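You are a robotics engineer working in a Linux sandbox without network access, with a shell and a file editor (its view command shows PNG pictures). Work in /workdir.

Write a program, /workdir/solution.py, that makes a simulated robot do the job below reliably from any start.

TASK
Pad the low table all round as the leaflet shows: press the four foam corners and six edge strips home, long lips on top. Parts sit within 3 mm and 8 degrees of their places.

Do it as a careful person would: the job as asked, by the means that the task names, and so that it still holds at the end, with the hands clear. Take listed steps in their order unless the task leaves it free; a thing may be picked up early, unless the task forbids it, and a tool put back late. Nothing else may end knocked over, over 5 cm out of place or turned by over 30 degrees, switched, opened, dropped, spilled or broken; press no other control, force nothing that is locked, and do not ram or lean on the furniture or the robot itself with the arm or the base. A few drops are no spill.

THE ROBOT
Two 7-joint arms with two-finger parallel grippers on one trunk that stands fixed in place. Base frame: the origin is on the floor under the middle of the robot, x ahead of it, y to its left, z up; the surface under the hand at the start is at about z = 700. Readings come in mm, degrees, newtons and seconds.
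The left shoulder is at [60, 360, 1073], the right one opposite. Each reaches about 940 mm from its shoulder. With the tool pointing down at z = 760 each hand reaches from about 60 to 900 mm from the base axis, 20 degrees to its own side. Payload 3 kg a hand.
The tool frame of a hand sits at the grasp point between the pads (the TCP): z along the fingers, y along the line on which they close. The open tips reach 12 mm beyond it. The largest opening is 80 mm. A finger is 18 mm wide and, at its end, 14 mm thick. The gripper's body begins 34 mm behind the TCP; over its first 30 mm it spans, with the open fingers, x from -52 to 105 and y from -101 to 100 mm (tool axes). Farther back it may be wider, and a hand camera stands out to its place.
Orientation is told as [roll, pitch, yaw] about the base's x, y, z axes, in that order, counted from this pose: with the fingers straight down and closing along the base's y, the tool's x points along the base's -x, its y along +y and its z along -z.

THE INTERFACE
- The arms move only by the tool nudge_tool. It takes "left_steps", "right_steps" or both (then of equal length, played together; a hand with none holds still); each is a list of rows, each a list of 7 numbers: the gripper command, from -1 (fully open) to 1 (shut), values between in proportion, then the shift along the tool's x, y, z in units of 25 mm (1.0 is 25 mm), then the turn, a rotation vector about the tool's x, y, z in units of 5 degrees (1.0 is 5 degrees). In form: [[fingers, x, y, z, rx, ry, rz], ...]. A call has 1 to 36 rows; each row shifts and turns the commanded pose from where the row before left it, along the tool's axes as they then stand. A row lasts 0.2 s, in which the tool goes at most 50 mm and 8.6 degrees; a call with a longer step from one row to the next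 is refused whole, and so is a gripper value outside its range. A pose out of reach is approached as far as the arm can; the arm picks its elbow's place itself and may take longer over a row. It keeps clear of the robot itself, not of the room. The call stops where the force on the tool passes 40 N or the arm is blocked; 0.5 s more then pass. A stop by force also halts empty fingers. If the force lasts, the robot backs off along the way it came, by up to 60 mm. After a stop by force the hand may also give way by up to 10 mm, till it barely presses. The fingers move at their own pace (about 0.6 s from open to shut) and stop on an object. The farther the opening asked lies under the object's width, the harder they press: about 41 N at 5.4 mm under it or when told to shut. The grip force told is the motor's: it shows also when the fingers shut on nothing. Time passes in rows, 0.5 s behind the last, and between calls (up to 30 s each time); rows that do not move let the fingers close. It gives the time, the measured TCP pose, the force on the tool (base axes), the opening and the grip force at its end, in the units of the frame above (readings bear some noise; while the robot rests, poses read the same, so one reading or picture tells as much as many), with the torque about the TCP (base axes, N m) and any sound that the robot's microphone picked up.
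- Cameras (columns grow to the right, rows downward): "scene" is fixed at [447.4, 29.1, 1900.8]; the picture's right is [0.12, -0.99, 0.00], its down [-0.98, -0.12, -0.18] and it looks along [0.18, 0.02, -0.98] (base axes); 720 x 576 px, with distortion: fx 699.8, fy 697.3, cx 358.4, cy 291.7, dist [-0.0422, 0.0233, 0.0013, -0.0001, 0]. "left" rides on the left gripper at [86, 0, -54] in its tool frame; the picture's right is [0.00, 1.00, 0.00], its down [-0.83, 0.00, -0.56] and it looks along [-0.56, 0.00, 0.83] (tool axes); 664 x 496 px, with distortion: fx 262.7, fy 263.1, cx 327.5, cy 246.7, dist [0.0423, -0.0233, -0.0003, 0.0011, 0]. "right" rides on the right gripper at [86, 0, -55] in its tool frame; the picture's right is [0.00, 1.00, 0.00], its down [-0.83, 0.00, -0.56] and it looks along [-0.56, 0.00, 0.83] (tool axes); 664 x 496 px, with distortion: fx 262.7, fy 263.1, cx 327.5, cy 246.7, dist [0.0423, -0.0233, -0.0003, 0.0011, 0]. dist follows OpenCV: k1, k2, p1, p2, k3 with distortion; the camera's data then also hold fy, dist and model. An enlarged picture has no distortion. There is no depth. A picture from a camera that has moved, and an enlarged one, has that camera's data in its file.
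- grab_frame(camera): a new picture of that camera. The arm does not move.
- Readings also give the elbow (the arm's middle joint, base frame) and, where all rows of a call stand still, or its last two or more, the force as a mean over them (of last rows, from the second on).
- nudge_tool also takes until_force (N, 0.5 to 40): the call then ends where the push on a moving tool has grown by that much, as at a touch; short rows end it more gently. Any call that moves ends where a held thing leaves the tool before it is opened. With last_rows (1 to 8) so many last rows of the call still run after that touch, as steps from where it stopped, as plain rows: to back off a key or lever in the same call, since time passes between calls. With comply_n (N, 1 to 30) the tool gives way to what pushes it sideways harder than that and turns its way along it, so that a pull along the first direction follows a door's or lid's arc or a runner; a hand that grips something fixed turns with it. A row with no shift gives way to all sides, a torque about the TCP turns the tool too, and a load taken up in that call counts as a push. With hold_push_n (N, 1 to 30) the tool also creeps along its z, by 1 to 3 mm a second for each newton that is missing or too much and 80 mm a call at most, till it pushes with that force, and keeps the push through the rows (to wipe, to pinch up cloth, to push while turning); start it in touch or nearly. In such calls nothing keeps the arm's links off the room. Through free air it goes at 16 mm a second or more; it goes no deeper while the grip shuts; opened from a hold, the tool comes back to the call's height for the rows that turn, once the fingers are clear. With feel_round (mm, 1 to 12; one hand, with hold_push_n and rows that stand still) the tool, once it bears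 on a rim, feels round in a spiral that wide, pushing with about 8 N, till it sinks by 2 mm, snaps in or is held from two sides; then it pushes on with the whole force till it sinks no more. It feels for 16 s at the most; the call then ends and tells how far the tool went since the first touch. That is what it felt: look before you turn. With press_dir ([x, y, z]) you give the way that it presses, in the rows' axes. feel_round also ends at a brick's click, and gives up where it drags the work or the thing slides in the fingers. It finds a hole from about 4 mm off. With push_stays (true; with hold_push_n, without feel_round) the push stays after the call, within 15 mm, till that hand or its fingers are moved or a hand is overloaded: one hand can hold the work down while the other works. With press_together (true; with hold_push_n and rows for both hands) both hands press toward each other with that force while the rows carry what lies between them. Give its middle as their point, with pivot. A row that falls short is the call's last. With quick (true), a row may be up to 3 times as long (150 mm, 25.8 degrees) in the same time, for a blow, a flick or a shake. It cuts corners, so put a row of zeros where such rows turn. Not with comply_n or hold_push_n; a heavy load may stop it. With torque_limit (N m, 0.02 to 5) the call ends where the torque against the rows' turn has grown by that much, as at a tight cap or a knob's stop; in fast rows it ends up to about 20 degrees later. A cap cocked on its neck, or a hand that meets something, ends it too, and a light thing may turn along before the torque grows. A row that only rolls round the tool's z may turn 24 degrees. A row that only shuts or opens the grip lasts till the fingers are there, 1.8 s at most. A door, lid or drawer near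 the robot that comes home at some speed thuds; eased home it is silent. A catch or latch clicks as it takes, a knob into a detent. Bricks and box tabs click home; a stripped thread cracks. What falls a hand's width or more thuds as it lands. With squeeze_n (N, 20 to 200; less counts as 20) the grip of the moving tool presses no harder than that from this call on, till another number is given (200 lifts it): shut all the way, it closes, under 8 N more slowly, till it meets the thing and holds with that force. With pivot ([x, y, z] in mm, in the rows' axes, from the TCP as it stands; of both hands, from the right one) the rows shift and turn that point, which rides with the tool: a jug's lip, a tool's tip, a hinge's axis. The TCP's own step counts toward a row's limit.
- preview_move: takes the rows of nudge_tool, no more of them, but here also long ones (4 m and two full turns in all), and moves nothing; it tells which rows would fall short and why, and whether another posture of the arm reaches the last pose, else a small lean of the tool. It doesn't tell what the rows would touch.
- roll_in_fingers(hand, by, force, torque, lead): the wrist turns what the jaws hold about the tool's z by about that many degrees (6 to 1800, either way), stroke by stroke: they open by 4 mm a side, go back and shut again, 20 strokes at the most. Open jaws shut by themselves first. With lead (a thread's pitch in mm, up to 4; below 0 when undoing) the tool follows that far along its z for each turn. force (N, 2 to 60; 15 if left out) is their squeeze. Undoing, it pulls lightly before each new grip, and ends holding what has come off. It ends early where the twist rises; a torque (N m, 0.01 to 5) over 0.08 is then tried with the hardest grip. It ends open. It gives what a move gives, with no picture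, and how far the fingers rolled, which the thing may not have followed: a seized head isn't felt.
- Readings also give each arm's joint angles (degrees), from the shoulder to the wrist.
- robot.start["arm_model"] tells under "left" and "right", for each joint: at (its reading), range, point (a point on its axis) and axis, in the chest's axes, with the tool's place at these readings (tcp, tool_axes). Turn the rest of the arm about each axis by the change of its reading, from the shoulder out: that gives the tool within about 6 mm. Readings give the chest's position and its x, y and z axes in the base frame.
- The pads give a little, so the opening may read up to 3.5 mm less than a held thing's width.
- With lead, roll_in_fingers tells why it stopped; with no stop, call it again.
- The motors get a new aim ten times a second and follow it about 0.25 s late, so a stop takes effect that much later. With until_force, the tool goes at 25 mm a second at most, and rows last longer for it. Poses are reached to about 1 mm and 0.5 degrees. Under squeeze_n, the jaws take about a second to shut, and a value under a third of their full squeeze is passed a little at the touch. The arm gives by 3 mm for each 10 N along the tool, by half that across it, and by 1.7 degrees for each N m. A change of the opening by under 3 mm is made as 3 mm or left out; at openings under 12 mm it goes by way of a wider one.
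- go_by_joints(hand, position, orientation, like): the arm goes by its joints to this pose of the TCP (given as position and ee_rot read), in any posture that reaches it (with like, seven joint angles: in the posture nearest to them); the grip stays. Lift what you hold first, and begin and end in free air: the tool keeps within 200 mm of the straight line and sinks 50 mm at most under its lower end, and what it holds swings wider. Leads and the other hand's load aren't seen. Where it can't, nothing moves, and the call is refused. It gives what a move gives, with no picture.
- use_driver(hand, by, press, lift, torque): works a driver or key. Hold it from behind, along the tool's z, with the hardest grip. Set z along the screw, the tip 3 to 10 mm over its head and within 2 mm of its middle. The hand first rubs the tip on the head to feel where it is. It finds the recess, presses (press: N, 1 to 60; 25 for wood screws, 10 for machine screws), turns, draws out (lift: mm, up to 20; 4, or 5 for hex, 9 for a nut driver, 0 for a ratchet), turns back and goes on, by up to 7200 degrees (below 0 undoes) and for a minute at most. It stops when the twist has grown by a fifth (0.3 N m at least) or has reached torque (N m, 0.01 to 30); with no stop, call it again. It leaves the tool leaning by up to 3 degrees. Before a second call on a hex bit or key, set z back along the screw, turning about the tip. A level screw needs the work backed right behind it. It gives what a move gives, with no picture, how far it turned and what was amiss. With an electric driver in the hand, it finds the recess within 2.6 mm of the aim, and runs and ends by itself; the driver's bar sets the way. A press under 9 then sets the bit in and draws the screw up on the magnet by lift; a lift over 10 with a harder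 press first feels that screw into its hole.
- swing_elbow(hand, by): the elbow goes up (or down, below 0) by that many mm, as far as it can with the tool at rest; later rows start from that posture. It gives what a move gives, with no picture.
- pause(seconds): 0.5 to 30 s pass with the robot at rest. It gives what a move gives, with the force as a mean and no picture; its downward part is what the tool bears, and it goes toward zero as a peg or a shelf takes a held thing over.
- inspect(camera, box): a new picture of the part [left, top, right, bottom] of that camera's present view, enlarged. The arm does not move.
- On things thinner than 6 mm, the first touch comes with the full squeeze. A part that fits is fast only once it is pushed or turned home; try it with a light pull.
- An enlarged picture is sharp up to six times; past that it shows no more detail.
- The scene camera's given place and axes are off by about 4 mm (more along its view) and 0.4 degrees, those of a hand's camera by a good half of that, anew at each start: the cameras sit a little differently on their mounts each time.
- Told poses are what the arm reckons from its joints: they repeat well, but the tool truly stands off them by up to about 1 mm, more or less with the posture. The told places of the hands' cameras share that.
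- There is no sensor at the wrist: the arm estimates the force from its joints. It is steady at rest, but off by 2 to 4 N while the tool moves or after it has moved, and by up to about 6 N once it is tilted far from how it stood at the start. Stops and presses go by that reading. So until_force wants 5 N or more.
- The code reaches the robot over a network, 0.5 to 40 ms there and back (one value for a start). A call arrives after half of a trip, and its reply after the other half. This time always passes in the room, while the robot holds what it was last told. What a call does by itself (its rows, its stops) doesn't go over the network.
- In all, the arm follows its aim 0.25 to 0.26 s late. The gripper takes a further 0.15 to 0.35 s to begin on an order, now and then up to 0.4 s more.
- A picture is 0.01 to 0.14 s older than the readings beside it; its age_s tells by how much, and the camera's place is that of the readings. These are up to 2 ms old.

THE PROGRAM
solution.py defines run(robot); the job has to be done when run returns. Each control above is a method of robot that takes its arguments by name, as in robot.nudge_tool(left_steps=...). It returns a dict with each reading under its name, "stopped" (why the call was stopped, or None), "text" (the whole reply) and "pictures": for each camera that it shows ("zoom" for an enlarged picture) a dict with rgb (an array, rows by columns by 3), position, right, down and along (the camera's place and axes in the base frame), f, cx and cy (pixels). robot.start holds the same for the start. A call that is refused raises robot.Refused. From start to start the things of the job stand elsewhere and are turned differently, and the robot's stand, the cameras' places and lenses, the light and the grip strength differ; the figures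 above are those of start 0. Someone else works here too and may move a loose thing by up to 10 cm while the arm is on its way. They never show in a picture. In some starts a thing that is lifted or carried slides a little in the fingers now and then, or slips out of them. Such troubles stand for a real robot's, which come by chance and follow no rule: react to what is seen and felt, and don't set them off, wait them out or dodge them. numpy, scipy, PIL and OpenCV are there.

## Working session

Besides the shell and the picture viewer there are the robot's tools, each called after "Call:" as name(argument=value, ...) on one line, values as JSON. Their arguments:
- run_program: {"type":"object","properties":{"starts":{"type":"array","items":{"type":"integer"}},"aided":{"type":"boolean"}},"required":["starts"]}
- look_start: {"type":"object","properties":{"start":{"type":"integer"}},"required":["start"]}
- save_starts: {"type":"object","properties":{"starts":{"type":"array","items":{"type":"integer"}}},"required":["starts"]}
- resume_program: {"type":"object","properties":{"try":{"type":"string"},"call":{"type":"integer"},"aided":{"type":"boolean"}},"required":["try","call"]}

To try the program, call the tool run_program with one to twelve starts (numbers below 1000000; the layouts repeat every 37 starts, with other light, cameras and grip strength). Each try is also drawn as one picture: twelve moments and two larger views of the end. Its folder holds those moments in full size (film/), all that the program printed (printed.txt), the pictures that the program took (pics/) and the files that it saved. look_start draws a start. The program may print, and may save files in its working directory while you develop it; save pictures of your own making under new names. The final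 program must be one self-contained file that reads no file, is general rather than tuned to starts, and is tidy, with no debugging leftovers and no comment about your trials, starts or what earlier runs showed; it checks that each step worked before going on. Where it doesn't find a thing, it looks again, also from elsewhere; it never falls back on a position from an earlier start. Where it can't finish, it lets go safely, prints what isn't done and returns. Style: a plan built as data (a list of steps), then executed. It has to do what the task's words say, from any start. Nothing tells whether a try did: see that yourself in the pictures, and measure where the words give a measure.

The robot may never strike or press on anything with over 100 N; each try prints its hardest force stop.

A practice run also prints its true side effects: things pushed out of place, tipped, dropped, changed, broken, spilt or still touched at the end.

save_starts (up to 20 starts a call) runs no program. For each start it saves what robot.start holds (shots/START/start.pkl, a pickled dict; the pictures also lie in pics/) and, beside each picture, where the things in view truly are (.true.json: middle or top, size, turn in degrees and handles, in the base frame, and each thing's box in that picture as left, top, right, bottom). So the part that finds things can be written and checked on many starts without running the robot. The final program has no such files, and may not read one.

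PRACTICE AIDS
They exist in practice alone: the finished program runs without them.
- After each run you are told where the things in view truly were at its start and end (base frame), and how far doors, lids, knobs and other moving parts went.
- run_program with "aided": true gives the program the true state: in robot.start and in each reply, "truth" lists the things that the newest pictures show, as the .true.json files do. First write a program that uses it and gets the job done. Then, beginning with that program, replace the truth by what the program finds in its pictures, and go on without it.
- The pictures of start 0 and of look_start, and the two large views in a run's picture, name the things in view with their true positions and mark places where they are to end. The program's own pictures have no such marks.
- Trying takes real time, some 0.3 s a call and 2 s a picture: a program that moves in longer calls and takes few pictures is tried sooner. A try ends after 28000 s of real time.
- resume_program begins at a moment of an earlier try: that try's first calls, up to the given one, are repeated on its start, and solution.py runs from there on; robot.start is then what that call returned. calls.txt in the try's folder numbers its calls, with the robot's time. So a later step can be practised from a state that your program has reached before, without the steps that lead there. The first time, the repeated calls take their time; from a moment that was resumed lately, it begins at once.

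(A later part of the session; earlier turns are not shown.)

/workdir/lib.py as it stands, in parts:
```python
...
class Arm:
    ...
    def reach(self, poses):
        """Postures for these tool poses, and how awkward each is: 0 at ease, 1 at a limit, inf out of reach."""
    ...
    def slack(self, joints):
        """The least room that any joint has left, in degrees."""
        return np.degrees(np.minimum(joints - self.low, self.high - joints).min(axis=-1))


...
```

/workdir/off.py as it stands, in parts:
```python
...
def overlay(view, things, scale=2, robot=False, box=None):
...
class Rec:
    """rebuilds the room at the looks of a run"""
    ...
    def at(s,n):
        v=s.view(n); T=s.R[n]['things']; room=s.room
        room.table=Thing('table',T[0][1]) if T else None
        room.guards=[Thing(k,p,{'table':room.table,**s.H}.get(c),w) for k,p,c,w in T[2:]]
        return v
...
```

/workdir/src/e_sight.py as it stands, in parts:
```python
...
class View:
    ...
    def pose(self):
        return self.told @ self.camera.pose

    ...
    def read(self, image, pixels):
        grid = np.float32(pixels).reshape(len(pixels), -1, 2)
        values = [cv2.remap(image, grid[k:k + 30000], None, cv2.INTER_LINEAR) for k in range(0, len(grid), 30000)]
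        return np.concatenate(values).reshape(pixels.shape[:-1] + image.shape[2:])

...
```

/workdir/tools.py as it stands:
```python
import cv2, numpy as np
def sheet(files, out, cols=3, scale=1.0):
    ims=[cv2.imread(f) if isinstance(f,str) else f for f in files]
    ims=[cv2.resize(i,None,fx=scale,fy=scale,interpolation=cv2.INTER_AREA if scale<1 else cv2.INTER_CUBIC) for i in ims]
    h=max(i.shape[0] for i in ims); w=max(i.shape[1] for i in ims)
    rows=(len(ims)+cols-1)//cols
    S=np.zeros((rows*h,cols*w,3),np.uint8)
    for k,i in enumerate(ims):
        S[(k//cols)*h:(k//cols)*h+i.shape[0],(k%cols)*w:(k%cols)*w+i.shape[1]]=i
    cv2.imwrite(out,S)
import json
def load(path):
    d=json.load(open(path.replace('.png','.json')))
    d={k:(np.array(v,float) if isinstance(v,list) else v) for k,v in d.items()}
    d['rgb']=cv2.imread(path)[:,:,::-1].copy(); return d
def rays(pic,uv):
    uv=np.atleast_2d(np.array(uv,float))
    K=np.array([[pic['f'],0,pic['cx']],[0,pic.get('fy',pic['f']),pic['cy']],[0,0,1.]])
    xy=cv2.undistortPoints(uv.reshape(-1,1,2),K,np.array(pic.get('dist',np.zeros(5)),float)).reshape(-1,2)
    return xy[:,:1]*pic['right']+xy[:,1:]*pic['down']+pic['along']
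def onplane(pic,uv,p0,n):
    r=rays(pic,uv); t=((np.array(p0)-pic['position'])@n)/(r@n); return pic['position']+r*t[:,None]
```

```bash
cd /workdir; for s in 7 8; do grep -v " fit " runs/025_start$s/log.txt | cut -c1-170 | tail -22; done; cat > t23.py <<'E'
from off import *
for s in (7,8):
    r=Rec(f'runs/025_start{s}'); 
    for n in list(r.R)[-4:]:
        r.at(n)
        print(s,n,r.R[n]['hand'],[(h.name,h.pose[:3,3],np.degrees(h.joints),float(np.round(h.arm.slack(h.joints)))) for h in r.b.hands])
E
python3 t23.py
```

```text
    #186  ['heard: snap'] [-7.4, 3.9, 26.9] [-7.5, -7.2, 9.3]
  #186 push_home True past -0.23 F -9.26 [-7.5 -7.2  9.3] hold [-7.4  3.9 26.9] curve -10:4 -8:4 -7:5 -6:6 -5:7 -4:8 -2:8 -0:10/0.0
#189 t=265 pad the other strip of the first long side
  #189 choose right [ 783.5 -355.9  733.4] grip 8
    #192 stopped in row 2 (left hand): the force on the tool passed its limit at 40 N (the readings are from after the  [] [-0.3, -0.8, 0.4] [0.6, 1.5, -0.7]
  TROUBLE in hold_table the left hand has no free way
  TROUBLE in pad the left hand has no free way
#194 t=277 recover
#200 t=284 pad the other strip of the first long side
  #200 choose right [ 782.7 -354.   734.3] grip 8
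  TROUBLE in hold_table the left hand has no free way
  TROUBLE in pad the left hand has no free way
#203 t=292 recover
#209 t=298 pad the other strip of the first long side
  #209 choose right [ 782.8 -354.6  735. ] grip 8
  TROUBLE in hold_table the left hand has no free way
  TROUBLE in pad the left hand has no free way
#212 t=307 recover
#218 t=313 pad the other strip of the first long side
  #218 choose right [ 782.9 -354.7  735.2] grip 8
  TROUBLE in hold_table the left hand has no free way
  TROUBLE in pad the left hand has no free way
  #224 rest_on_top dz 0.09 [-0.1 -0.2  2.6]
    #233  ['heard: snap'] [-7.5, -5.2, 6.5] [-3.6, -6.8, 26.3]
  #233 push_home True past 0.41 F -7.25 [-7.5 -5.2  6.5] hold [-3.6 -6.8 26.3] curve -10:4 -9:3 -7:6 -6:5 -5:7 -2:2 -2:5 -0:6 0:7
#236 t=344 pad the other strip of the first long side
  #236 choose right [ 855.3 -357.2  732.6] grip 2
  TROUBLE in hold_table the left hand has no free way
  TROUBLE in pad the left hand has no free way
#241 t=357 recover
#247 t=363 pad the other strip of the first long side
  #247 choose right [ 854.1 -354.4  734.3] grip 2
  TROUBLE in hold_table the left hand has no free way
  TROUBLE in pad the left hand has no free way
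#250 t=373 recover
#256 t=379 pad the other strip of the first long side
  #256 choose right [ 853.8 -354.7  734.9] grip 2
  TROUBLE in hold_table the left hand has no free way
  TROUBLE in pad the left hand has no free way
#259 t=388 recover
#265 t=394 pad the other strip of the first long side
  #265 choose right [ 854.1 -354.6  734.8] grip 2
  TROUBLE in hold_table the left hand has no free way
  TROUBLE in pad the left hand has no free way
7 191 right [('left', array([627.5,  -4.4, 869.5]), array([ 160.6,  -55. , -121.9,  100.9,  -44.4,   46.3,  -54.5]), 3.0), ('right', array([ 779.4, -355.7,  881.3]), array([ -10.9,   36.8,   11.6,  102. ,   23.8,   23.3, -118. ]), 56.0)]
7 202 right [('left', array([627.8,  -4. , 909.8]), array([ 158.2,  -52.4, -118. ,  101.1,  -42.5,   50. ,  -54.7]), 6.0), ('right', array([ 777.8, -355.2,  881.9]), array([ -10.8,   36.3,   11.7,  103. ,   22.5,   22.1, -117. ]), 55.0)]
7 211 right [('left', array([627.9,  -3.9, 909.7]), array([ 158.2,  -52.4, -117.9,  101.1,  -42.5,   50. ,  -54.7]), 6.0), ('right', array([ 779.3, -354.5,  885.1]), array([ -10.2,   36. ,   11.1,  102.9,   22.7,   22.2, -116.6]), 55.0)]
7 220 right [('left', array([627.8,  -3.9, 909.8]), array([ 158.2,  -52.4, -117.9,  101.1,  -42.5,   50. ,  -54.7]), 6.0), ('right', array([ 777.5, -354. ,  884.4]), array([ -10.2,   35.9,   11.2,  103.4,   22.8,   21.7, -117.1]), 55.0)]
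8 240 right [('left', array([ 413.1, -112.9,  920.7]), array([124.8,  46.9, -72.3, 121.2,  46.4,  43.5, -58.8]), 39.0), ('right', array([ 853. , -356.4,  883.6]), array([  4.3,  50.5,  -5.4,  73.6,   4.7,  43. , -90.6]), 48.0)]
8 249 right [('left', array([ 413. , -113. ,  920.7]), array([124.8,  46.8, -72.2, 121.2,  46.3,  43.4, -58.8]), 39.0), ('right', array([ 851.8, -353.8,  884.6]), array([  3.9,  50.1,  -4.6,  74. ,   3.1,  42.9, -89.3]), 49.0)]
8 258 right [('left', array([ 413. , -113. ,  920.7]), array([124.8,  46.8, -72.2, 121.2,  46.2,  43.4, -58.7]), 39.0), ('right', array([ 851.4, -355.4,  883.3]), array([  4.5,  50. ,  -5.5,  74.5,   4. ,  42.3, -89.9]), 49.0)]
8 267 right [('left', array([ 413.2, -113.1,  920.6]), array([124.8,  46.7, -72.2, 121.2,  46.1,  43.4, -58.7]), 39.0), ('right', array([ 850.9, -353.7,  883.6]), array([  4.7,  49.8,  -5.5,  74.8,   3.2,  42.1, -89.2]), 49.0)]
```

```bash
cd /workdir; cat > t23.py <<'E'
from off import *
for s in (7,8,3):
    r=Rec(f'runs/025_start{s}'); last={}
    for n in r.R:
        r.b.reading=r.R[n]['reading']
        for h in r.b.hands:
            if h.name in last and np.abs(last[h.name]-h.joints).max()<0.3: continue
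            last[h.name]=h.joints
            if h.name=='left' or s==3: print(s,n,h.name[0],np.round(h.pose[:3,3]),np.round(np.degrees(h.joints)),np.round(np.degrees(h.arm.reach(h.pose)[0][0])), np.round(h.read('elbow')))
E
python3 t23.py | cut -c1-150 | head -80
```

```text
7 3 l [ 657.  351. 1136.] [  4.  26.  -4.  71.   2. 108.  -0.] [  1.  26.  -0.  71.   0. 108.   1.] [ 270.  352. 1323.]
7 6 l [ 562. -100.  920.] [30. 39.  8. 84. 22. 70. 57.] [36. 39.  0. 84. 27. 71. 54.] [ 283.  218. 1265.]
7 9 l [ 473.  521. 1081.] [  6. -21. -26. 137. -10.  62. -78.] [-21. -18.  -0. 137.  -0.  62. -86.] [  23.  400. 1395.]
7 13 l [652.  89. 906.] [  27.   29.   -8.  106.   39.   49. -115.] [  20.   28.    0.  106.   34.   47. -113.] [ 264.  269. 1311.]
7 28 l [627.  -4. 960.] [ 63.  32. -36.  97.  26.  57.  59.] [32. 27.  0. 98.  4. 53. 72.] [ 207.  182. 1304.]
7 136 l [ 470.  519. 1082.] [ 44. -37. -57. 136. -33.  70. -60.] [-21. -19.  -0. 138.  -0.  61. -86.] [  -6.  517. 1352.]
7 138 l [625.  -3. 962.] [ 159.  -43. -119.  102.  -31.   51.  -60.] [ 30.  25.   0. 103.  18.  47. -90.] [ 315.  382. 1277.]
8 3 l [ 656.  350. 1135.] [  5.  25.  -6.  72.   2. 107.  -1.] [  1.  25.  -0.  72.   0. 107.   1.] [ 269.  350. 1324.]
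8 6 l [552. -33. 909.] [ 30.  30.   8. 100.   4.  60.  35.] [ 37.  30.   0. 100.   8.  60.  32.] [ 252.  236. 1306.]
8 9 l [ 470.  521. 1079.] [  6. -21. -25. 137. -10.  62. -78.] [-21. -19.  -0. 138.  -0.  61. -86.] [  21.  399. 1395.]
8 13 l [592. 187. 915.] [  27.   14.  -13.  128.   46.   39. -108.] [  14.   13.    0.  129.   42.   37. -105.] [ 204.  307. 1361.]
8 28 l [622.  18. 962.] [ 46.  25. -15. 103.  -1.  51. -52.] [ 33.  24.  -0. 103.  -9.  51. -47.] [ 217.  227. 1327.]
8 92 l [622. 355. 887.] [ 41.  20. -38. 131.   4.  25.   6.] [  1.  16.  -0. 130. -22.  27.  24.] [ 222.  287. 1347.]
8 118 l [359. 150. 933.] [  77.  -27.  -51.  162.  -19.   35. -132.] [  33.  -18.    0.  162.   17.   35. -157.] [ 101.  467. 1379.]
8 138 l [374. 152. 858.] [  96.   -4.  -64.  159.    6.   25. -149.] [  33.   -2.    0.  159.   13.   26. -154.] [ 132.  336. 1391.]
8 174 l [780. 315. 882.] [  46.   53.  -52.   94.   54.   45. -117.] [  4.  37.  -0.  98.  -3.  32. -85.] [ 303.  201. 1223.]
8 199 l [ 358. -114.  929.] [138.  48. -78. 128.  47.  41. -54.] [ 60.  11.  -0. 130. -31.  34.  -1.] [ -69.  135. 1271.]
3 3 l [ 656.  350. 1136.] [  4.  25.  -4.  72.   2. 107.  -0.] [  1.  25.  -0.  72.   0. 107.   1.] [ 268.  352. 1324.]
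3 3 r [ 656. -350. 1136.] [ -1.  25.   2.  71.  -0. 108.   1.] [  1.  25.  -0.  71.   0. 108.   1.] [ 270. -360. 1323.]
3 6 l [616. 145. 913.] [ 19.  35.   7.  90. -13.  83. -15.] [ 24.  34.  -0.  91. -10.  82. -17.] [ 291.  271. 1287.]
3 9 l [ 469.  520. 1080.] [ -4. -20. -16. 138.  -6.  62. -81.] [-21. -19.   0. 138.   0.  61. -86.] [  25.  381. 1397.]
3 9 r [628. 121. 914.] [28. 44.  9. 79. 26. 57. 80.] [35. 44.  0. 78. 33. 59. 77.] [ 301. -217. 1241.]
3 13 l [636. 234. 907.] [  13.   18.   -4.  123.   43.   37. -110.] [   9.   18.    0.  123.   41.   37. -109.] [ 233.  327. 1348.]
3 13 r [663. -63. 907.] [  22.   29.    0.  106.   36.   40. -100.] [  23.   29.    0.  106.   37.   40. -100.] [ 268. -273. 1309.]
3 23 r [511. -64. 949.] [ 24.   4.   8. 138.  43.  25. -89.] [ 32.   4.   0. 138.  44.  26. -90.] [ 150. -306. 1382.]
3 26 r [ 673. -253.  883.] [ 20.  27. -12. 111.  22.  43.  -6.] [  8.  26.   0. 112.  14.  42.  -1.] [ 269. -303. 1318.]
3 28 l [490. 154. 953.] [ 14.  -2.  12. 140.  -2.  42.  -9.] [ 26.  -2.  -0. 140.  -3.  43.  -9.] [ 124.  326. 1391.]
3 47 r [717. -66. 954.] [30. 33. -8. 90. 15. 50. 20.] [23. 33.  0. 91.  9. 49. 24.] [ 276. -250. 1292.]
3 88 l [674. 407. 882.] [  2.  24.  -5. 119. -15.  31.  14.] [ -3.  24.  -0. 118. -18.  32.  17.] [ 263.  361. 1329.]
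3 90 r [579. 144. 962.] [ 24.  40.  24.  80.  -4.  63. -99.] [  42.   38.    0.   80.   13.   64. -108.] [ 286. -224. 1266.]
3 109 l [ 656.  351. 1136.] [  1.  25.  -1.  72.   1. 107.   0.] [  1.  25.  -0.  72.   0. 107.   1.] [ 269.  356. 1324.]
3 109 r [ 658. -350. 1135.] [  7.  26.  -9.  70.   3. 108.  -1.] [  1.  26.  -0.  70.   0. 108.   1.] [ 272. -345. 1321.]
3 112 l [672. 405. 881.] [  3.  23.  -6. 120. -15.  28.  14.] [ -3.  23.  -0. 120. -19.  28.  16.] [ 260.  360. 1331.]
3 114 r [580. 144. 961.] [  25.   40.   22.   80.   -3.   63. -100.] [  42.   38.    0.   79.   13.   64. -108.] [ 284. -220. 1266.]
3 134 l [312. -35. 934.] [ 38.  -5.  19. 153.  -5.  16. -34.] [ 57.  -4.  -0. 153. -10.  16. -31.] [  84.  306. 1394.]
3 147 l [317. -33. 856.] [ 39.  10.  13. 151. -30.   6. -16.] [ 55.   9.  -1. 152. -18.   5. -25.] [ 151.  262. 1371.]
3 173 l [342. -11. 922.] [ 22.  -3.  32. 153.   6.  15. -48.] [ 53.  -3.   0. 153.   0.  15. -44.] [  92.  300. 1393.]
3 177 r [ 759. -306.  881.] [  4.  34.   1. 103.  -3.  30. -80.] [  5.  34.  -0. 103.  -2.  30. -81.] [ 306. -342. 1287.]
3 179 l [578. 144. 962.] [ 10.   8.  10. 128.  19.  39. -91.] [ 20.   8.   0. 128.  21.  39. -92.] [ 180.  323. 1375.]
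3 193 l [ 655.  350. 1135.] [  5.  25.  -6.  72.   2. 107.  -0.] [  1.  25.  -0.  72.   0. 107.   1.] [ 268.  350. 1325.]
3 193 r [ 656. -350. 1136.] [ 10.  26. -13.  72.   5. 107.  -2.] [  1.  25.   0.  72.   1. 107.   1.] [ 268. -341. 1324.]
3 196 r [ 742. -245.  880.] [ 22.  33. -13. 108.  48.  23.  61.] [  9.  32.   1. 110.  34.  18.  70.] [ 289. -285. 1293.]
3 198 l [570. 127. 960.] [ 11.   8.  11. 128.  18.  38. -87.] [ 22.   8.   0. 128.  20.  39. -88.] [ 178.  320. 1375.]
3 211 r [ 566. -101.  947.] [ 21.  14.   0. 120.  30.  52.   4.] [ 22.  14.   0. 120.  30.  52.   4.] [ 206. -302. 1359.]
3 240 r [ 828. -307.  880.] [ 13.  46. -14.  86.  44.  36.  57.] [ 2. 44.  1. 87. 30. 32. 64.] [ 339. -314. 1236.]
3 244 l [478. 137. 954.] [  10.   -3.   15.  141.   21.   42. -116.] [  25.   -3.    0.  141.   20.   42. -115.] [ 119.  328. 1393.]
3 261 r [427. -87. 939.] [ 27.  -3.   5. 144.  35.  42.   6.] [ 31.  -3.   0. 144.  35.  42.   6.] [ 117. -324. 1392.]
3 300 l [676. 309. 879.] [  -0.   27.    7.  111.  -17.   44. -166.] [   6.   27.   -0.  111.  -13.   43. -169.] [ 276.  351. 1318.]
3 302 r [465.   9. 953.] [ 28.   8.  16. 128. -14.  42. -91.] [ 44.   8.  -0. 128. -11.  42. -93.] [ 158. -283. 1375.]
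3 318 l [709. 203. 953.] [ 13.  31.   1.  92.   1.  63. -83.] [ 13.  31.   0.  92.   1.  63. -83.] [ 286.  308. 1303.]
3 353 r [ 662. -362.  879.] [ 13.  29. -14. 108.   8.  54.  83.] [ -0.  28.  -0. 108.  -0.  53.  88.] [ 280. -330. 1313.]
3 355 l [540.  12. 961.] [ 44.  14.  -9. 119.   7.  45.  86.] [ 35.  14.   0. 119.   4.  45.  88.] [ 180.  262. 1360.]
3 376 r [296. 220. 931.] [ 49.  23.  23. 111. -28.  47.   2.] [ 70.  21.  -0. 112. -17.  44.  -6.] [ 165. -193. 1333.]
3 417 l [832. 365. 885.] [ 13.  47. -17.  81.  20.  41.  77.] [-0. 46.  0. 81.  1. 40. 87.] [ 344.  321. 1229.]
3 419 r [373.  75. 952.] [ 23.   4.  30. 138.   7.  26. -39.] [ 54.   3.   0. 138.  11.  26. -42.] [ 128. -285. 1383.]
3 435 l [726.  53. 957.] [ 13.  49.  18.  61.  -9.  80. -65.] [ 24.  48.   0.  61.   4.  80. -70.] [ 337.  269. 1220.]
3 470 l [686.  52. 942.] [ 11.  39.  19.  81.  -9.  68. -62.] [ 25.  38.   0.  81.   4.  68. -69.] [ 311.  283. 1268.]
3 474 r [ 903. -307.  876.] [ 9. 60. -9. 60.  9. 40. 91.] [ 4. 60. -0. 60. -1. 40. 95.] [ 373. -323. 1157.]
3 476 l [618.  58. 964.] [ 23.  21.   6. 106.  -2.  53.  27.] [ 28.  21.   0. 106.   0.  53.  26.] [ 233.  277. 1337.]
3 498 r [242.  79. 930.] [  -1.   -0.   72.  144.  -38.   36. -163.] [  72.   -0.   -0.  144.  -39.   37. -163.] [  84. -282. 1389.]
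3 505 r [243.  81. 873.] [   9.   18.   61.  140.  -64.   43. -144.] [  70.    8.   -0.  143.  -47.   31. -155.] [ 184. -267. 1360.]
3 541 l [901. 365. 878.] [  6.  60. -10.  60.  16.  41.  78.] [-1. 59.  0. 61.  4. 40. 83.] [ 374.  344. 1162.]
3 543 r [518.  -2. 962.] [  4.  10.  33. 131.  -7.  25. -14.] [ 38.   8.   0. 131.   5.  25. -22.] [ 178. -306. 1373.]
3 558 l [547. 243. 943.] [ -7.   2.  17. 139.  33.  37. -15.] [ 10.   2.   0. 139.  34.  37. -15.] [ 151.  347. 1386.]
```

```bash
cd /workdir; grep -h "fit \(strip\|corner\) table" runs/025_start*/log.txt | cut -c1-170; grep -A32 "#537 choose" runs/025_start3/log.txt | cut -c1-200
```

```text
  #132 fit corner table ok 0.92 94 moved [ 2.9  1.  -2.3  0.  -0.8 -0.4] err [-1.4  1.3 -3. ] dyaw -0.3 tilt 2.4/88 
  #193 fit corner table ok 0.97 101 moved [ 0.7  0.6  0.4  0.5  1.1 -0.1] err [0.  0.2 0.3] dyaw -0.4 tilt 2.2/92 
  #131 fit corner table ok 0.98 108 moved [-0.7  0.7 -0.2 -0.  -0.5 -0.4] err [0.4 0.5 0.6] dyaw -0.6 tilt 2.6/88 
  #72 fit corner table ok 0.96 104 moved [-2.   0.3 -1.3 -0.2 -0.8 -0. ] err [-1.7 -0.3  0. ] dyaw 0.5 tilt 3.1/88 
  #145 fit corner table ok 1.00 91 moved [-0.8 -1.6 -0.8  0.8  1.1 -0.1] err [ 0.4 -1.1 -0.1] dyaw 0.2 tilt 2.1/92 
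  #315 fit strip table ok 0.96 88 moved [-1.1 -1.2  1.4 -0.4 -0.4 -0.2] err [-0.9 -0.9  1.7] dyaw 0.3 tilt 4.0/90 
  #367 fit strip table ok 0.97 70 moved [-1.7  0.   0.1  0.6  0.  -0.3] err [-0.7  0.5  1.4] dyaw 0.5 tilt 2.9/90 
  #424 fit corner table ok 0.83 71 moved [-0.2  0.1 -0.8 -0.3  1.   0.2] err [-1.4  0.4 -0.6] dyaw 0.2 tilt 3.7/88 
  #75 fit corner table ok 0.91 102 moved [-0.9 -0.6 -1.3 -0.1 -0.1 -0.1] err [-1.4 -1.   0.3] dyaw -0.6 tilt 3.1/88 
  #127 fit corner table ok 0.97 89 moved [ 1.5 -0.6 -1.3  0.7  1.1 -0.4] err [ 0.6 -0.4  0.5] dyaw 0.0 tilt 1.9/92 
  #173 fit strip table ok 1.00 93 moved [-0.4  0.7  0.1 -0.1  0.  -0.2] err [0.1 0.1 1.9] dyaw 0.1 tilt 3.4/90 
  #221 fit strip table ok 0.99 83 moved [-1.4  0.   0.2  0.1  0.7 -0.3] err [0.1 0.  1.7] dyaw 0.1 tilt 3.7/90 
  #299 fit corner table ok 0.94 102 moved [-0.3  0.7 -1.   0.7 -0.9  0.2] err [0.6 0.4 1.3] dyaw 0.4 tilt 3.5/88 
  #368 fit corner table ok 0.94 96 moved [ 1.5  0.  -2.3 -0.5  0.5 -0.3] err [-0.4  0.1  1.7] dyaw 0.2 tilt 2.4/92 
  #173 fit corner table ok 0.96 108 moved [-0.5 -0.4 -0.5 -0.1 -0.2  0.5] err [-2.3  0.7 -0.8] dyaw 0.6 tilt 6.0/85 
  #84 fit corner table ok 0.96 107 moved [-1.2 -1.  -0.6 -0.1 -0.2  0.2] err [-0.5  0.1  1.2] dyaw -0.1 tilt 3.2/88 
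  #173 fit corner table ok 0.93 95 moved [ 0.1  0.6 -1.9 -0.3 -0.9 -0. ] err [-0.8  1.2  0.1] dyaw 0.6 tilt 4.1/92 
  #238 fit strip table ok 1.00 91 moved [-1.1 -0.  -0.2  0.1 -0.1 -0.4] err [-0.8 -0.4  1.1] dyaw 0.4 tilt 3.4/90 
  #296 fit strip table ok 0.97 73 moved [-1.1  0.  -0.2  0.2 -0.1 -0.4] err [-0.8 -0.6  1.5] dyaw 0.4 tilt 3.4/90 
  #349 fit corner table ok 0.97 88 moved [ 0.3 -0.1 -1.3 -0.2  1.9  0.4] err [ 0.4 -0.6  0.2] dyaw 0.3 tilt 4.7/88 
  #413 fit corner table ok 0.92 96 moved [-0.8 -0.4 -1.   0.7 -0.2 -0.2] err [-0.5  0.5  0.6] dyaw -0.2 tilt 3.6/92 
  #470 fit strip table ok 1.00 113 moved [-0.5  0.3  1.   0.1 -1.  -0.1] err [ 0.4 -0.   2.2] dyaw 0.0 tilt 2.3/87 
  #537 fit strip table ok 1.00 115 moved [ 0.7 -0.4 -0.1  1.  -2.   0.3] err [0.3 0.  0.9] dyaw 0.8 tilt 5.4/93 
  #79 fit corner table ok 0.91 105 moved [-1.2  1.1 -0.5  0.2 -0.3 -0.7] err [-0.8 -1.7 -0.6] dyaw -0.6 tilt 3.2/88 
  #126 fit corner table ok 0.97 102 moved [-0.4 -0.2 -0.2  0.8  0.6 -0. ] err [ 0.3 -0.5 -0. ] dyaw 0.4 tilt 2.4/92 
  #77 fit corner table ok 0.98 104 moved [-1.   0.7 -1.1 -0.1 -0.6  0.2] err [-1.3  0.4  0.8] dyaw -0.0 tilt 6.2/85 
  #155 fit corner table ok 0.95 112 moved [-0.6  0.3  0.6 -0.   0.2 -0.5] err [-1.1 -0.5  0.9] dyaw -0.3 tilt 6.7/86 
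  #234 fit strip table ok 1.00 94 moved [-0.1  0.2 -0.1  0.1 -0.  -0.1] err [-0.   1.4  1.7] dyaw -0.4 tilt 6.3/84 
  #284 fit strip table ok 0.99 117 moved [-1.1 -0.2  1.   1.  -2.1 -0.2] err [-0.7 -1.   2.7] dyaw -0.5 tilt 4.5/84 
  #77 fit corner table ok 0.88 100 moved [-0.7  0.8 -0.   0.8  0.3 -0.4] err [-0.8 -0.6 -0.9] dyaw -0.1 tilt 2.5/88 
  #147 fit corner table ok 0.99 105 moved [ 0.1 -0.9 -1.1  1.2  0.7 -0.2] err [0.3 0.4 0.1] dyaw -0.6 tilt 2.0/92 
  #81 fit corner table ok 0.98 86 moved [ 0.6 -0.5 -0.6  0.7  0.3 -0.3] err [-0.6 -1.4  0.4] dyaw -0.3 tilt 2.9/88 
  #130 fit corner table ok 0.86 95 moved [-0.6  0.1 -1.4  1.4 -2.2 -0.6] err [-2.   1.4 -0.2] dyaw -0.8 tilt 4.7/92 
  #189 fit strip table ok 1.00 90 moved [ 0.1 -0.3  0.2  0.   0.  -0.2] err [-1.7  0.7  2.1] dyaw -0.4 tilt 3.3/90 
  #88 fit corner table ok 0.99 100 moved [-0.4 -1.8 -1.8  1.   0.5 -0. ] err [-0.5 -0.9  0.5] dyaw 0.1 tilt 4.3/94 
  #172 fit corner table ok 1.00 105 moved [-1.  -0.1 -1.  -0.1 -0.1  0.1] err [-0.4 -0.3 -0.5] dyaw 0.2 tilt 5.1/93 
  #236 fit strip table ok 0.99 125 moved [ 0.7 -1.3 -0.4 -0.1 -0.8  0.1] err [ 0.6 -0.5  1.1] dyaw 0.1 tilt 5.8/95 
  #74 fit corner table ok 0.95 104 moved [-0.5  0.2 -2.  -0.5 -0.1  0.1] err [-1.9 -0.8 -1.3] dyaw -0.2 tilt 3.0/88 
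  #242 fit corner table ok 0.99 83 moved [ 1.5 -1.4 -2.3  0.7  0.7 -0.2] err [ 1.1 -1.  -0.2] dyaw 0.2 tilt 2.0/92 
  #537 choose left [904.7 364.6 732.6] grip 10
  #541 fit strip None ok 0.92 80 moved [ 0.6  2.9 -1.   0.1  0.2  0.6] err [ 0.3  3.5 -0.3] dyaw -0.1 tilt 0.8/90 
  #543 fit table None ok 0.94 327 moved [ 7.4 13.1 -1.1  0.1  0.5  5.2] err [ 2.9 -1.   1.1] dyaw 0.6 tilt 2.8/3 
    #545 stopped in row 14 (right hand): the force on the tool changed by as much as was asked; the commanded pose now  [] [-1.4, -1.3, 1.0] [1.5, -0.7, 1.1]
  #546 hold_table [-4.5 -6.5 26. ] [ 44.8 -65.   19. ]
  #549 fit strip None ok 0.88 200 moved [ 0.  -1.5  1.9  0.5 -0.6  0.1] err [0.3 1.9 1.6] dyaw 0.0 tilt 0.9/90 
  #557 hold_table [-5.  -7.2 28.6] [ 45.  -64.8  19. ]
  #559 fit strip left ok 0.93 117 moved [-0.3 -1.5 -0.7  0.5  0.6  0.3] err [-0.8 -0.2  1.7] dyaw 0.1 tilt 3.3/89 open 29.2 4.0N
  #559 fit table None ok 0.69 324 moved [ 0.2  0.2  0.3  0.  -0.1 -0.1] err [ 3.3 -0.8  1.4] dyaw 0.6 tilt 2.9/3 
  #561 fit strip left ok 0.98 116 moved [-0.3 -0.1  0.4 -0.1  1.3 -0.1] err [-0.9  0.2  2. ] dyaw -0.4 tilt 3.2/89 open 29.2 4.0N
  #561 fit table None ok 0.63 399 moved [ 0.6  0.1 -0.3 -0.1 -0.1 -0.1] err [ 3.9 -0.8  1.1] dyaw 0.5 tilt 3.0/3 
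  #567 fit strip left ok 0.98 121 moved [ 0.2 -0.  -0.6  0.  -1.1  0.1] err [-0.1 -0.2  1.2] dyaw 0.4 tilt 3.1/91 open 29.2 4.1N
  #567 fit table None ok 0.59 466 moved [ 1.1  0.2 -0.6 -0.2 -0.1 -0.1] err [ 4.5 -0.8  0.8] dyaw 0.4 tilt 3.1/3 
  #573 fit strip left ok 0.98 125 moved [-0.6  0.   1.1  1.1 -0.2  1. ] err [-1.2  0.3  2.9] dyaw 0.4 tilt 4.1/92 open 35.5 24.2N
  #573 fit table None ok 0.58 539 moved [ 1.2  0.3 -0.6 -0.1 -0.2 -0.2] err [ 4.6 -0.6  0.8] dyaw 0.4 tilt 3.1/3 
    #574 stopped in row 3 (left hand): the force on the tool changed by as much as was asked; the commanded pose now li [] [-2.6, -1.4, 2.4] [-5.1, -6.6, 26.3]
  TROUBLE in pad stopped in row 3 (left hand): the force on the tool changed by as much as was asked; the commanded pose now lies on the row's line, as far along as th
#574 t=833 recover
#576 t=835 pad one strip of the second long side
  #579 fit table None ok 0.89 306 moved [-1.9 -0.3  0.3  0.1  0.3  0.2] err [ 1.5 -0.8  1.2] dyaw 0.6 tilt 2.8/3 
    #581 stopped in row 14 (right hand): the force on the tool changed by as much as was asked; the commanded pose now  [] [-3.8, -1.5, 1.4] [1.0, -0.9, 1.9]
  #582 hold_table [-4.9 -5.9 25.9] [ 44.9 -65.   19. ]
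  #584 fit strip left ok 0.81 104 moved [ 0.2  0.3  0.1  3.9 -1.9  1.4] err [-1.5  0.3  2.6] dyaw 0.0 tilt 7.3/94 open 35.5 23.7N
  #584 fit table None ok 0.74 349 moved [ 0.8  0.4 -0.  -0.  -0.1 -0. ] err [ 2.4 -1.4  1.1] dyaw 0.5 tilt 2.9/3 
  #586 fit strip left ok 0.79 95 moved [ 0.3  0.1 -0.1  0.2  1.1  0.1] err [-0.6  0.5  3. ] dyaw 0.4 tilt 3.2/92 open 35.5 24.0N
  #586 fit table None ok 0.64 390 moved [ 1.2  0.1 -0.4 -0.1 -0.1 -0.1] err [ 3.7 -1.5  0.8] dyaw 0.5 tilt 3.0/3 
  #588 fit strip left ok 0.98 119 moved [ 0.1  0.  -0.1 -0.1  1.  -0.1] err [-1.1 -0.   3.1] dyaw -0.5 tilt 3.1/93 open 35.5 23.8N
  #588 fit table None ok 0.59 446 moved [ 1.2  0.1 -0.1 -0.  -0.1 -0.1] err [ 3.7 -1.3  1.1] dyaw 0.4 tilt 3.0/3 
  #594 fit strip left ok 0.98 120 moved [ 0.3  0.2  0.2  2.1 -0.3  1. ] err [-1.3  0.1  2.6] dyaw 0.1 tilt 5.3/95 open 35.5 24.5N
  #594 fit table None ok 0.56 486 moved [ 1.2  0.1 -0.1 -0.  -0.2 -0.1] err [ 3.8 -1.3  1. ] dyaw 0.4 tilt 3.1/3 
    #595 stopped in row 3 (left hand): the force on the tool changed by as much as was asked; the commanded pose now li [] [-3.9, 2.0, 2.4] [-4.4, -6.0, 26.2]
  TROUBLE in pad stopped in row 3 (left hand): the force on the tool changed by as much as was asked; the commanded pose now lies on the row's line, as far along as th
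#595 t=856 recover
```

```bash
cd /workdir; cat > t24.py <<'E'
from off import *
r=Rec('runs/025_start3'); ims=[]
for n in (558,559,567,573):
    v=r.at(n); ims.append(overlay(v,r.room.things,2,False))
sheet(ims,'pics/a.png',2,0.62)
E
python3 t24.py
```

```text
(no output)
```

View /workdir/pics/a.png

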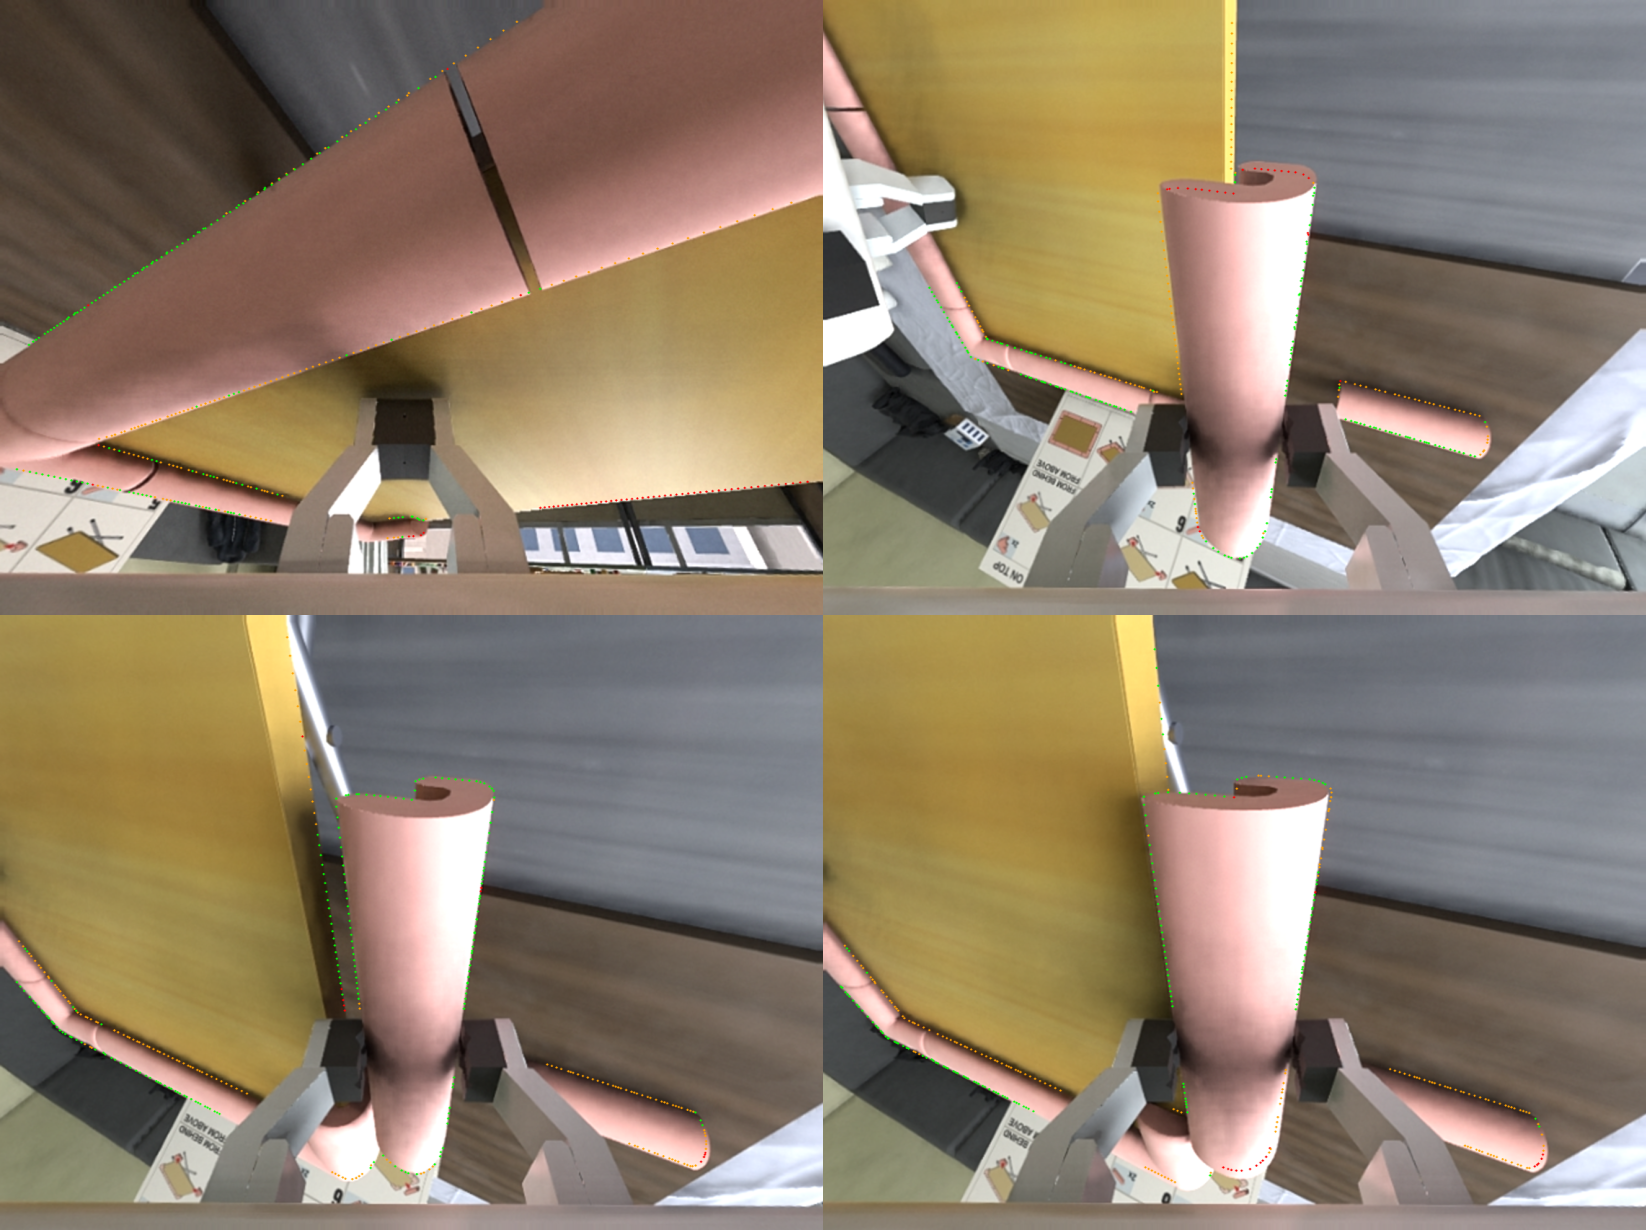

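```bash
cd /workdir; grep -h -B2 -A3 "left the\|held thing" runs/025_start*/log.txt | cut -c1-210 | head -70; grep -h "left the\|held thing" runs/025_start*/printed.txt | cut -c1-400 | sort | uniq -c | head
```

```text
  #31 hold_table [-8.6 -5.7 27.9] [-120.8    0.3   19.9]
  #34 fit corner None ok 0.96 216 moved [-0.  -0.   0.3  0.1  0.5  0.2] err [0.1 0.4 0.8] dyaw -0.3 tilt 0.5/90 
    #42 stopped in row 3 (left hand): the held thing left the tool; the commanded pose is now the measured one [] [-1.6, 0.5, 0.9] [-8.2, -5.5, 27.3]
  TROUBLE in pad stopped in row 3 (left hand): the held thing left the tool; the commanded pose is now the measured one
#42 t=108 recover
#47 t=113 search
  #51 fit table None ok 0.95 309 moved [ 1.   1.3  2.2  0.3 -0.4 -0.2] err [0.7 0.9 2.1] dyaw -0.5 tilt 3.5/3 
--
  #58 hold_table [-7.  -7.1 27.6] [-119.6   -0.3   19.8]
  #61 fit corner None ok 0.96 214 moved [ 0.1  0.  -0.2  0.3  0.5  0.2] err [-0.   0.3  0.7] dyaw -0.5 tilt 0.7/90 
    #67 stopped in row 1 (left hand): the held thing left the tool; the commanded pose is now the measured one [] [-2.6, 2.3, 2.6] [-7.3, -6.8, 27.2]
    #70 stopped in row 3 (left hand): the held thing left the tool; the commanded pose is now the measured one [] [0.5, 0.6, 1.2] [-6.2, -5.9, 26.2]
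  TROUBLE in pad stopped in row 3 (left hand): the held thing left the tool; the commanded pose is now the measured one
#70 t=157 recover
#75 t=162 search
  #79 fit table None ok 0.97 321 moved [ 1.5  1.5  1.6  0.1 -0.3 -0.3] err [-0.   1.   1.7] dyaw -0.5 tilt 3.4/3 
--
  #140 hold_table [-11.7   3.4  26.9] [44.6 65.  15.7]
  #143 fit corner None ok 0.95 174 moved [ 0.6 -0.8 -0.4  0.   0.2  0.1] err [ 0.5 -0.1  0.1] dyaw -0.0 tilt 0.8/90 
    #149 stopped in row 1 (right hand): the held thing left the tool; the commanded pose is now the measured one [] [-9.8, 1.1, 25.9] [0.1, -0.6, 1.0]
  #153 hold_table [-9.7 -0.7 27.8] [45.  63.5 15.7]
  #155 fit corner right ok 0.99 103 moved [ 3.1 -0.7 -1.5  0.9 -2.8  0.4] err [ 3.6 -1.  -1.7] dyaw 0.6 tilt 5.5/94 open 56.1 4.3N
  #155 fit table None ok 0.85 186 moved [-1.6  0.1  0.2 -0.7  0.1  0.1] err [-1.3  0.5  2. ] dyaw -0.7 tilt 3.3/3 
--
  #74 hold_table [-6.8  1.3 27. ] [48.7 64.9 19.7]
  #77 fit corner None ok 0.90 176 moved [ 0.5 -0.5  0.6  0.5  0.3  0.1] err [-0.8 -0.5  0.3] dyaw -0.1 tilt 0.8/90 
    #84 stopped in row 6 (right hand): the held thing left the tool; the commanded pose is now the measured one ['heard: thud'] [-8.6, 2.2, 28.1] [0.2, -0.1, -1.1]
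  TROUBLE in pad stopped in row 6 (right hand): the held thing left the tool; the commanded pose is now the measured one
#84 t=142 recover
#89 t=147 search
  #93 fit table None ok 0.89 341 moved [ 0.6 -0.3  0.6  0.3  0.1 -0.1] err [0.4 0.4 0.7] dyaw 0.4 tilt 3.3/3 
--
    #245 stopped in row 2 (left hand): the force on the tool passed its limit at 40 N (the readings are from after the  [] [-2.0, 0.8, 3.2] [-2.7, 1.8, -6.0]
  #253 push_home False past 6.72 F -3.33 [ 2.3 -2.7 -4.7] hold [-1.4  0.4  1.3] curve -10:-13 -9:-12 -9:-9 -8:-7 -8:-7 -7:-5 -7:-3 -7:0 -7:1 -6:1 -6:5 -6:6 -2:-21 -2:-21 -2:-17 -1:-15 -0:-15 2:-16 4:-16 5:-17 7
    #254 stopped in row 4 (right hand): the held thing left the tool; the commanded pose is now the measured one [] [-1.6, 0.5, 1.7] [-2.6, 2.1, -2.4]
  TROUBLE in pad the strip has not snapped on
#254 t=341 recover
#262 t=350 search
--
  #77 hold_table [-5.3  1.9 28.6] [45.8 64.8 18.4]
  #80 fit corner None ok 0.97 194 moved [ 0.6  0.1  0.5 -0.5 -0.4 -0. ] err [-0.2 -2.6  1.1] dyaw -0.1 tilt 0.8/90 
    #86 stopped in row 1 (right hand): the held thing left the tool; the commanded pose is now the measured one [] [-4.6, 2.2, 27.5] [0.3, -0.1, 0.2]
  #90 hold_table [-5.9  1.5 28. ] [45.9 64.7 18.4]
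  #92 fit corner right ok 0.94 100 moved [ 1.2 -1.7 -1.3  1.3 -2.9  0.4] err [ 1.9 -1.5 -0.9] dyaw 0.1 tilt 4.9/94 open 56.1 3.5N
  #92 fit table None ok 0.89 322 moved [-1.  -0.1 -0.3 -0.1 -0.1 -0. ] err [-0.9  0.   1.5] dyaw 0.4 tilt 3.2/3 
--
  #129 hold_table [-4.   1.7 28. ] [47.8 65.  18.1]
  #132 fit strip None ok 1.00 229 moved [-0.2  0.   1.4  1.   0.5  0.3] err [-0.7  1.3  2. ] dyaw -0.0 tilt 1.5/90 
    #138 stopped in row 1 (right hand): the held thing left the tool; the commanded pose is now the measured one [] [-4.0, 2.2, 27.8] [0.6, -1.0, -1.2]
  #142 hold_table [-3.2  1.7 26.9] [47.9 65.  18.1]
  #144 fit strip right ok 0.97 128 moved [-0.1 -1.  -0.7 -0.5 -0.6 -0.1] err [1.  0.2 1.4] dyaw 0.2 tilt 3.9/90 open 29.4 4.3N
  #144 fit table None ok 0.91 217 moved [ 2.7  0.3 -0.7 -0.2 -0.1 -0.2] err [1.8 0.3 1. ] dyaw 0.3 tilt 3.3/3 
--
  #249 hold_table [-11.1  -9.7  26.8] [-45.4 -65.4  17.7]
  #252 fit corner None ok 0.94 211 moved [-0.   0.2  0.1  0.3  0.1 -0. ] err [1.4 2.2 0.9] dyaw -0.5 tilt 0.4/90 
    #258 stopped in row 1 (left hand): the held thing left the tool; the commanded pose is now the measured one [] [0.2, 0.4, 1.5] [-9.5, -6.6, 25.9]
  #262 hold_table [-11.3  -4.4  28.4] [-44.9 -63.8  17.5]
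  #264 fit corner left ok 0.82 84 moved [-0.4  1.3  0.5  1.9 -0.1 -0.2] err [-0.8  1.9  0.3] dyaw -0.4 tilt 4.7/88 open 56.1 3.5N
  #264 fit table None ok 0.93 239 moved [-0.5  0.3  0.3 -0.3 -0.2  0.1] err [-0.6 -0.   2.1] dyaw 0.2 tilt 3.6/3 
--
  #377 hold_table [-7.2 -7.3 24.6] [-120.     0.5   16.9]
  #380 fit strip None ok 0.72 202 moved [-0.8 -2.7  2.1  0.6  0.3 -0.1] err [0.8 0.2 0.2] dyaw -0.2 tilt 2.4/90 
    #383 stopped in row 1 (left hand): the held thing left the tool; the commanded pose is now the measured one [] [-0.7, -0.7, 2.6] [-7.7, -4.8, 27.8]
  TROUBLE in pad the strip is not in the fingers
#389 t=520 recover
#397 t=528 search
--
  #31 hold_table [-8.2 -8.1 27.4] [-44.9  65.6  18.3]
  #34 fit corner None ok 0.80 173 moved [ 0.4  0.7 -2.   0.6  0.1  0.6] err [-0.6  0.2 -1.1] dyaw 0.3 tilt 0.3/90 
    #37 stopped in row 1 (left hand): the held thing left the tool; the commanded pose is now the measured one [] [0.3, -0.7, -1.4] [-8.3, -8.0, 26.8]
      1 press on one corner of the first long side: stopped in row 1 (right hand): the held thing left the tool; the commanded pose is now the measured one
      3 press on one corner of the first long side: stopped in row 3 (left hand): the held thing left the tool; the commanded pose is now the measured one
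      1 press on one strip of the first long side: stopped in row 2 (right hand): the held thing left the tool; the commanded pose is now the measured one
      1 press on one strip of the second long side: stopped in row 5 (left hand): the held thing left the tool; the commanded pose is now the measured one
      1 press on the other corner of the first long side: stopped in row 1 (right hand): the held thing left the tool; the commanded pose is now the measured one
      1 press on the other corner of the first long side: stopped in row 4 (left hand): the held thing left the tool; the commanded pose is now the measured one
      1 press on the other corner of the first long side: stopped in row 5 (left hand): the held thing left the tool; the commanded pose is now the measured one
      1 press on the other corner of the first long side: stopped in row 6 (right hand): the held thing left the tool; the commanded pose is now the measured one
```

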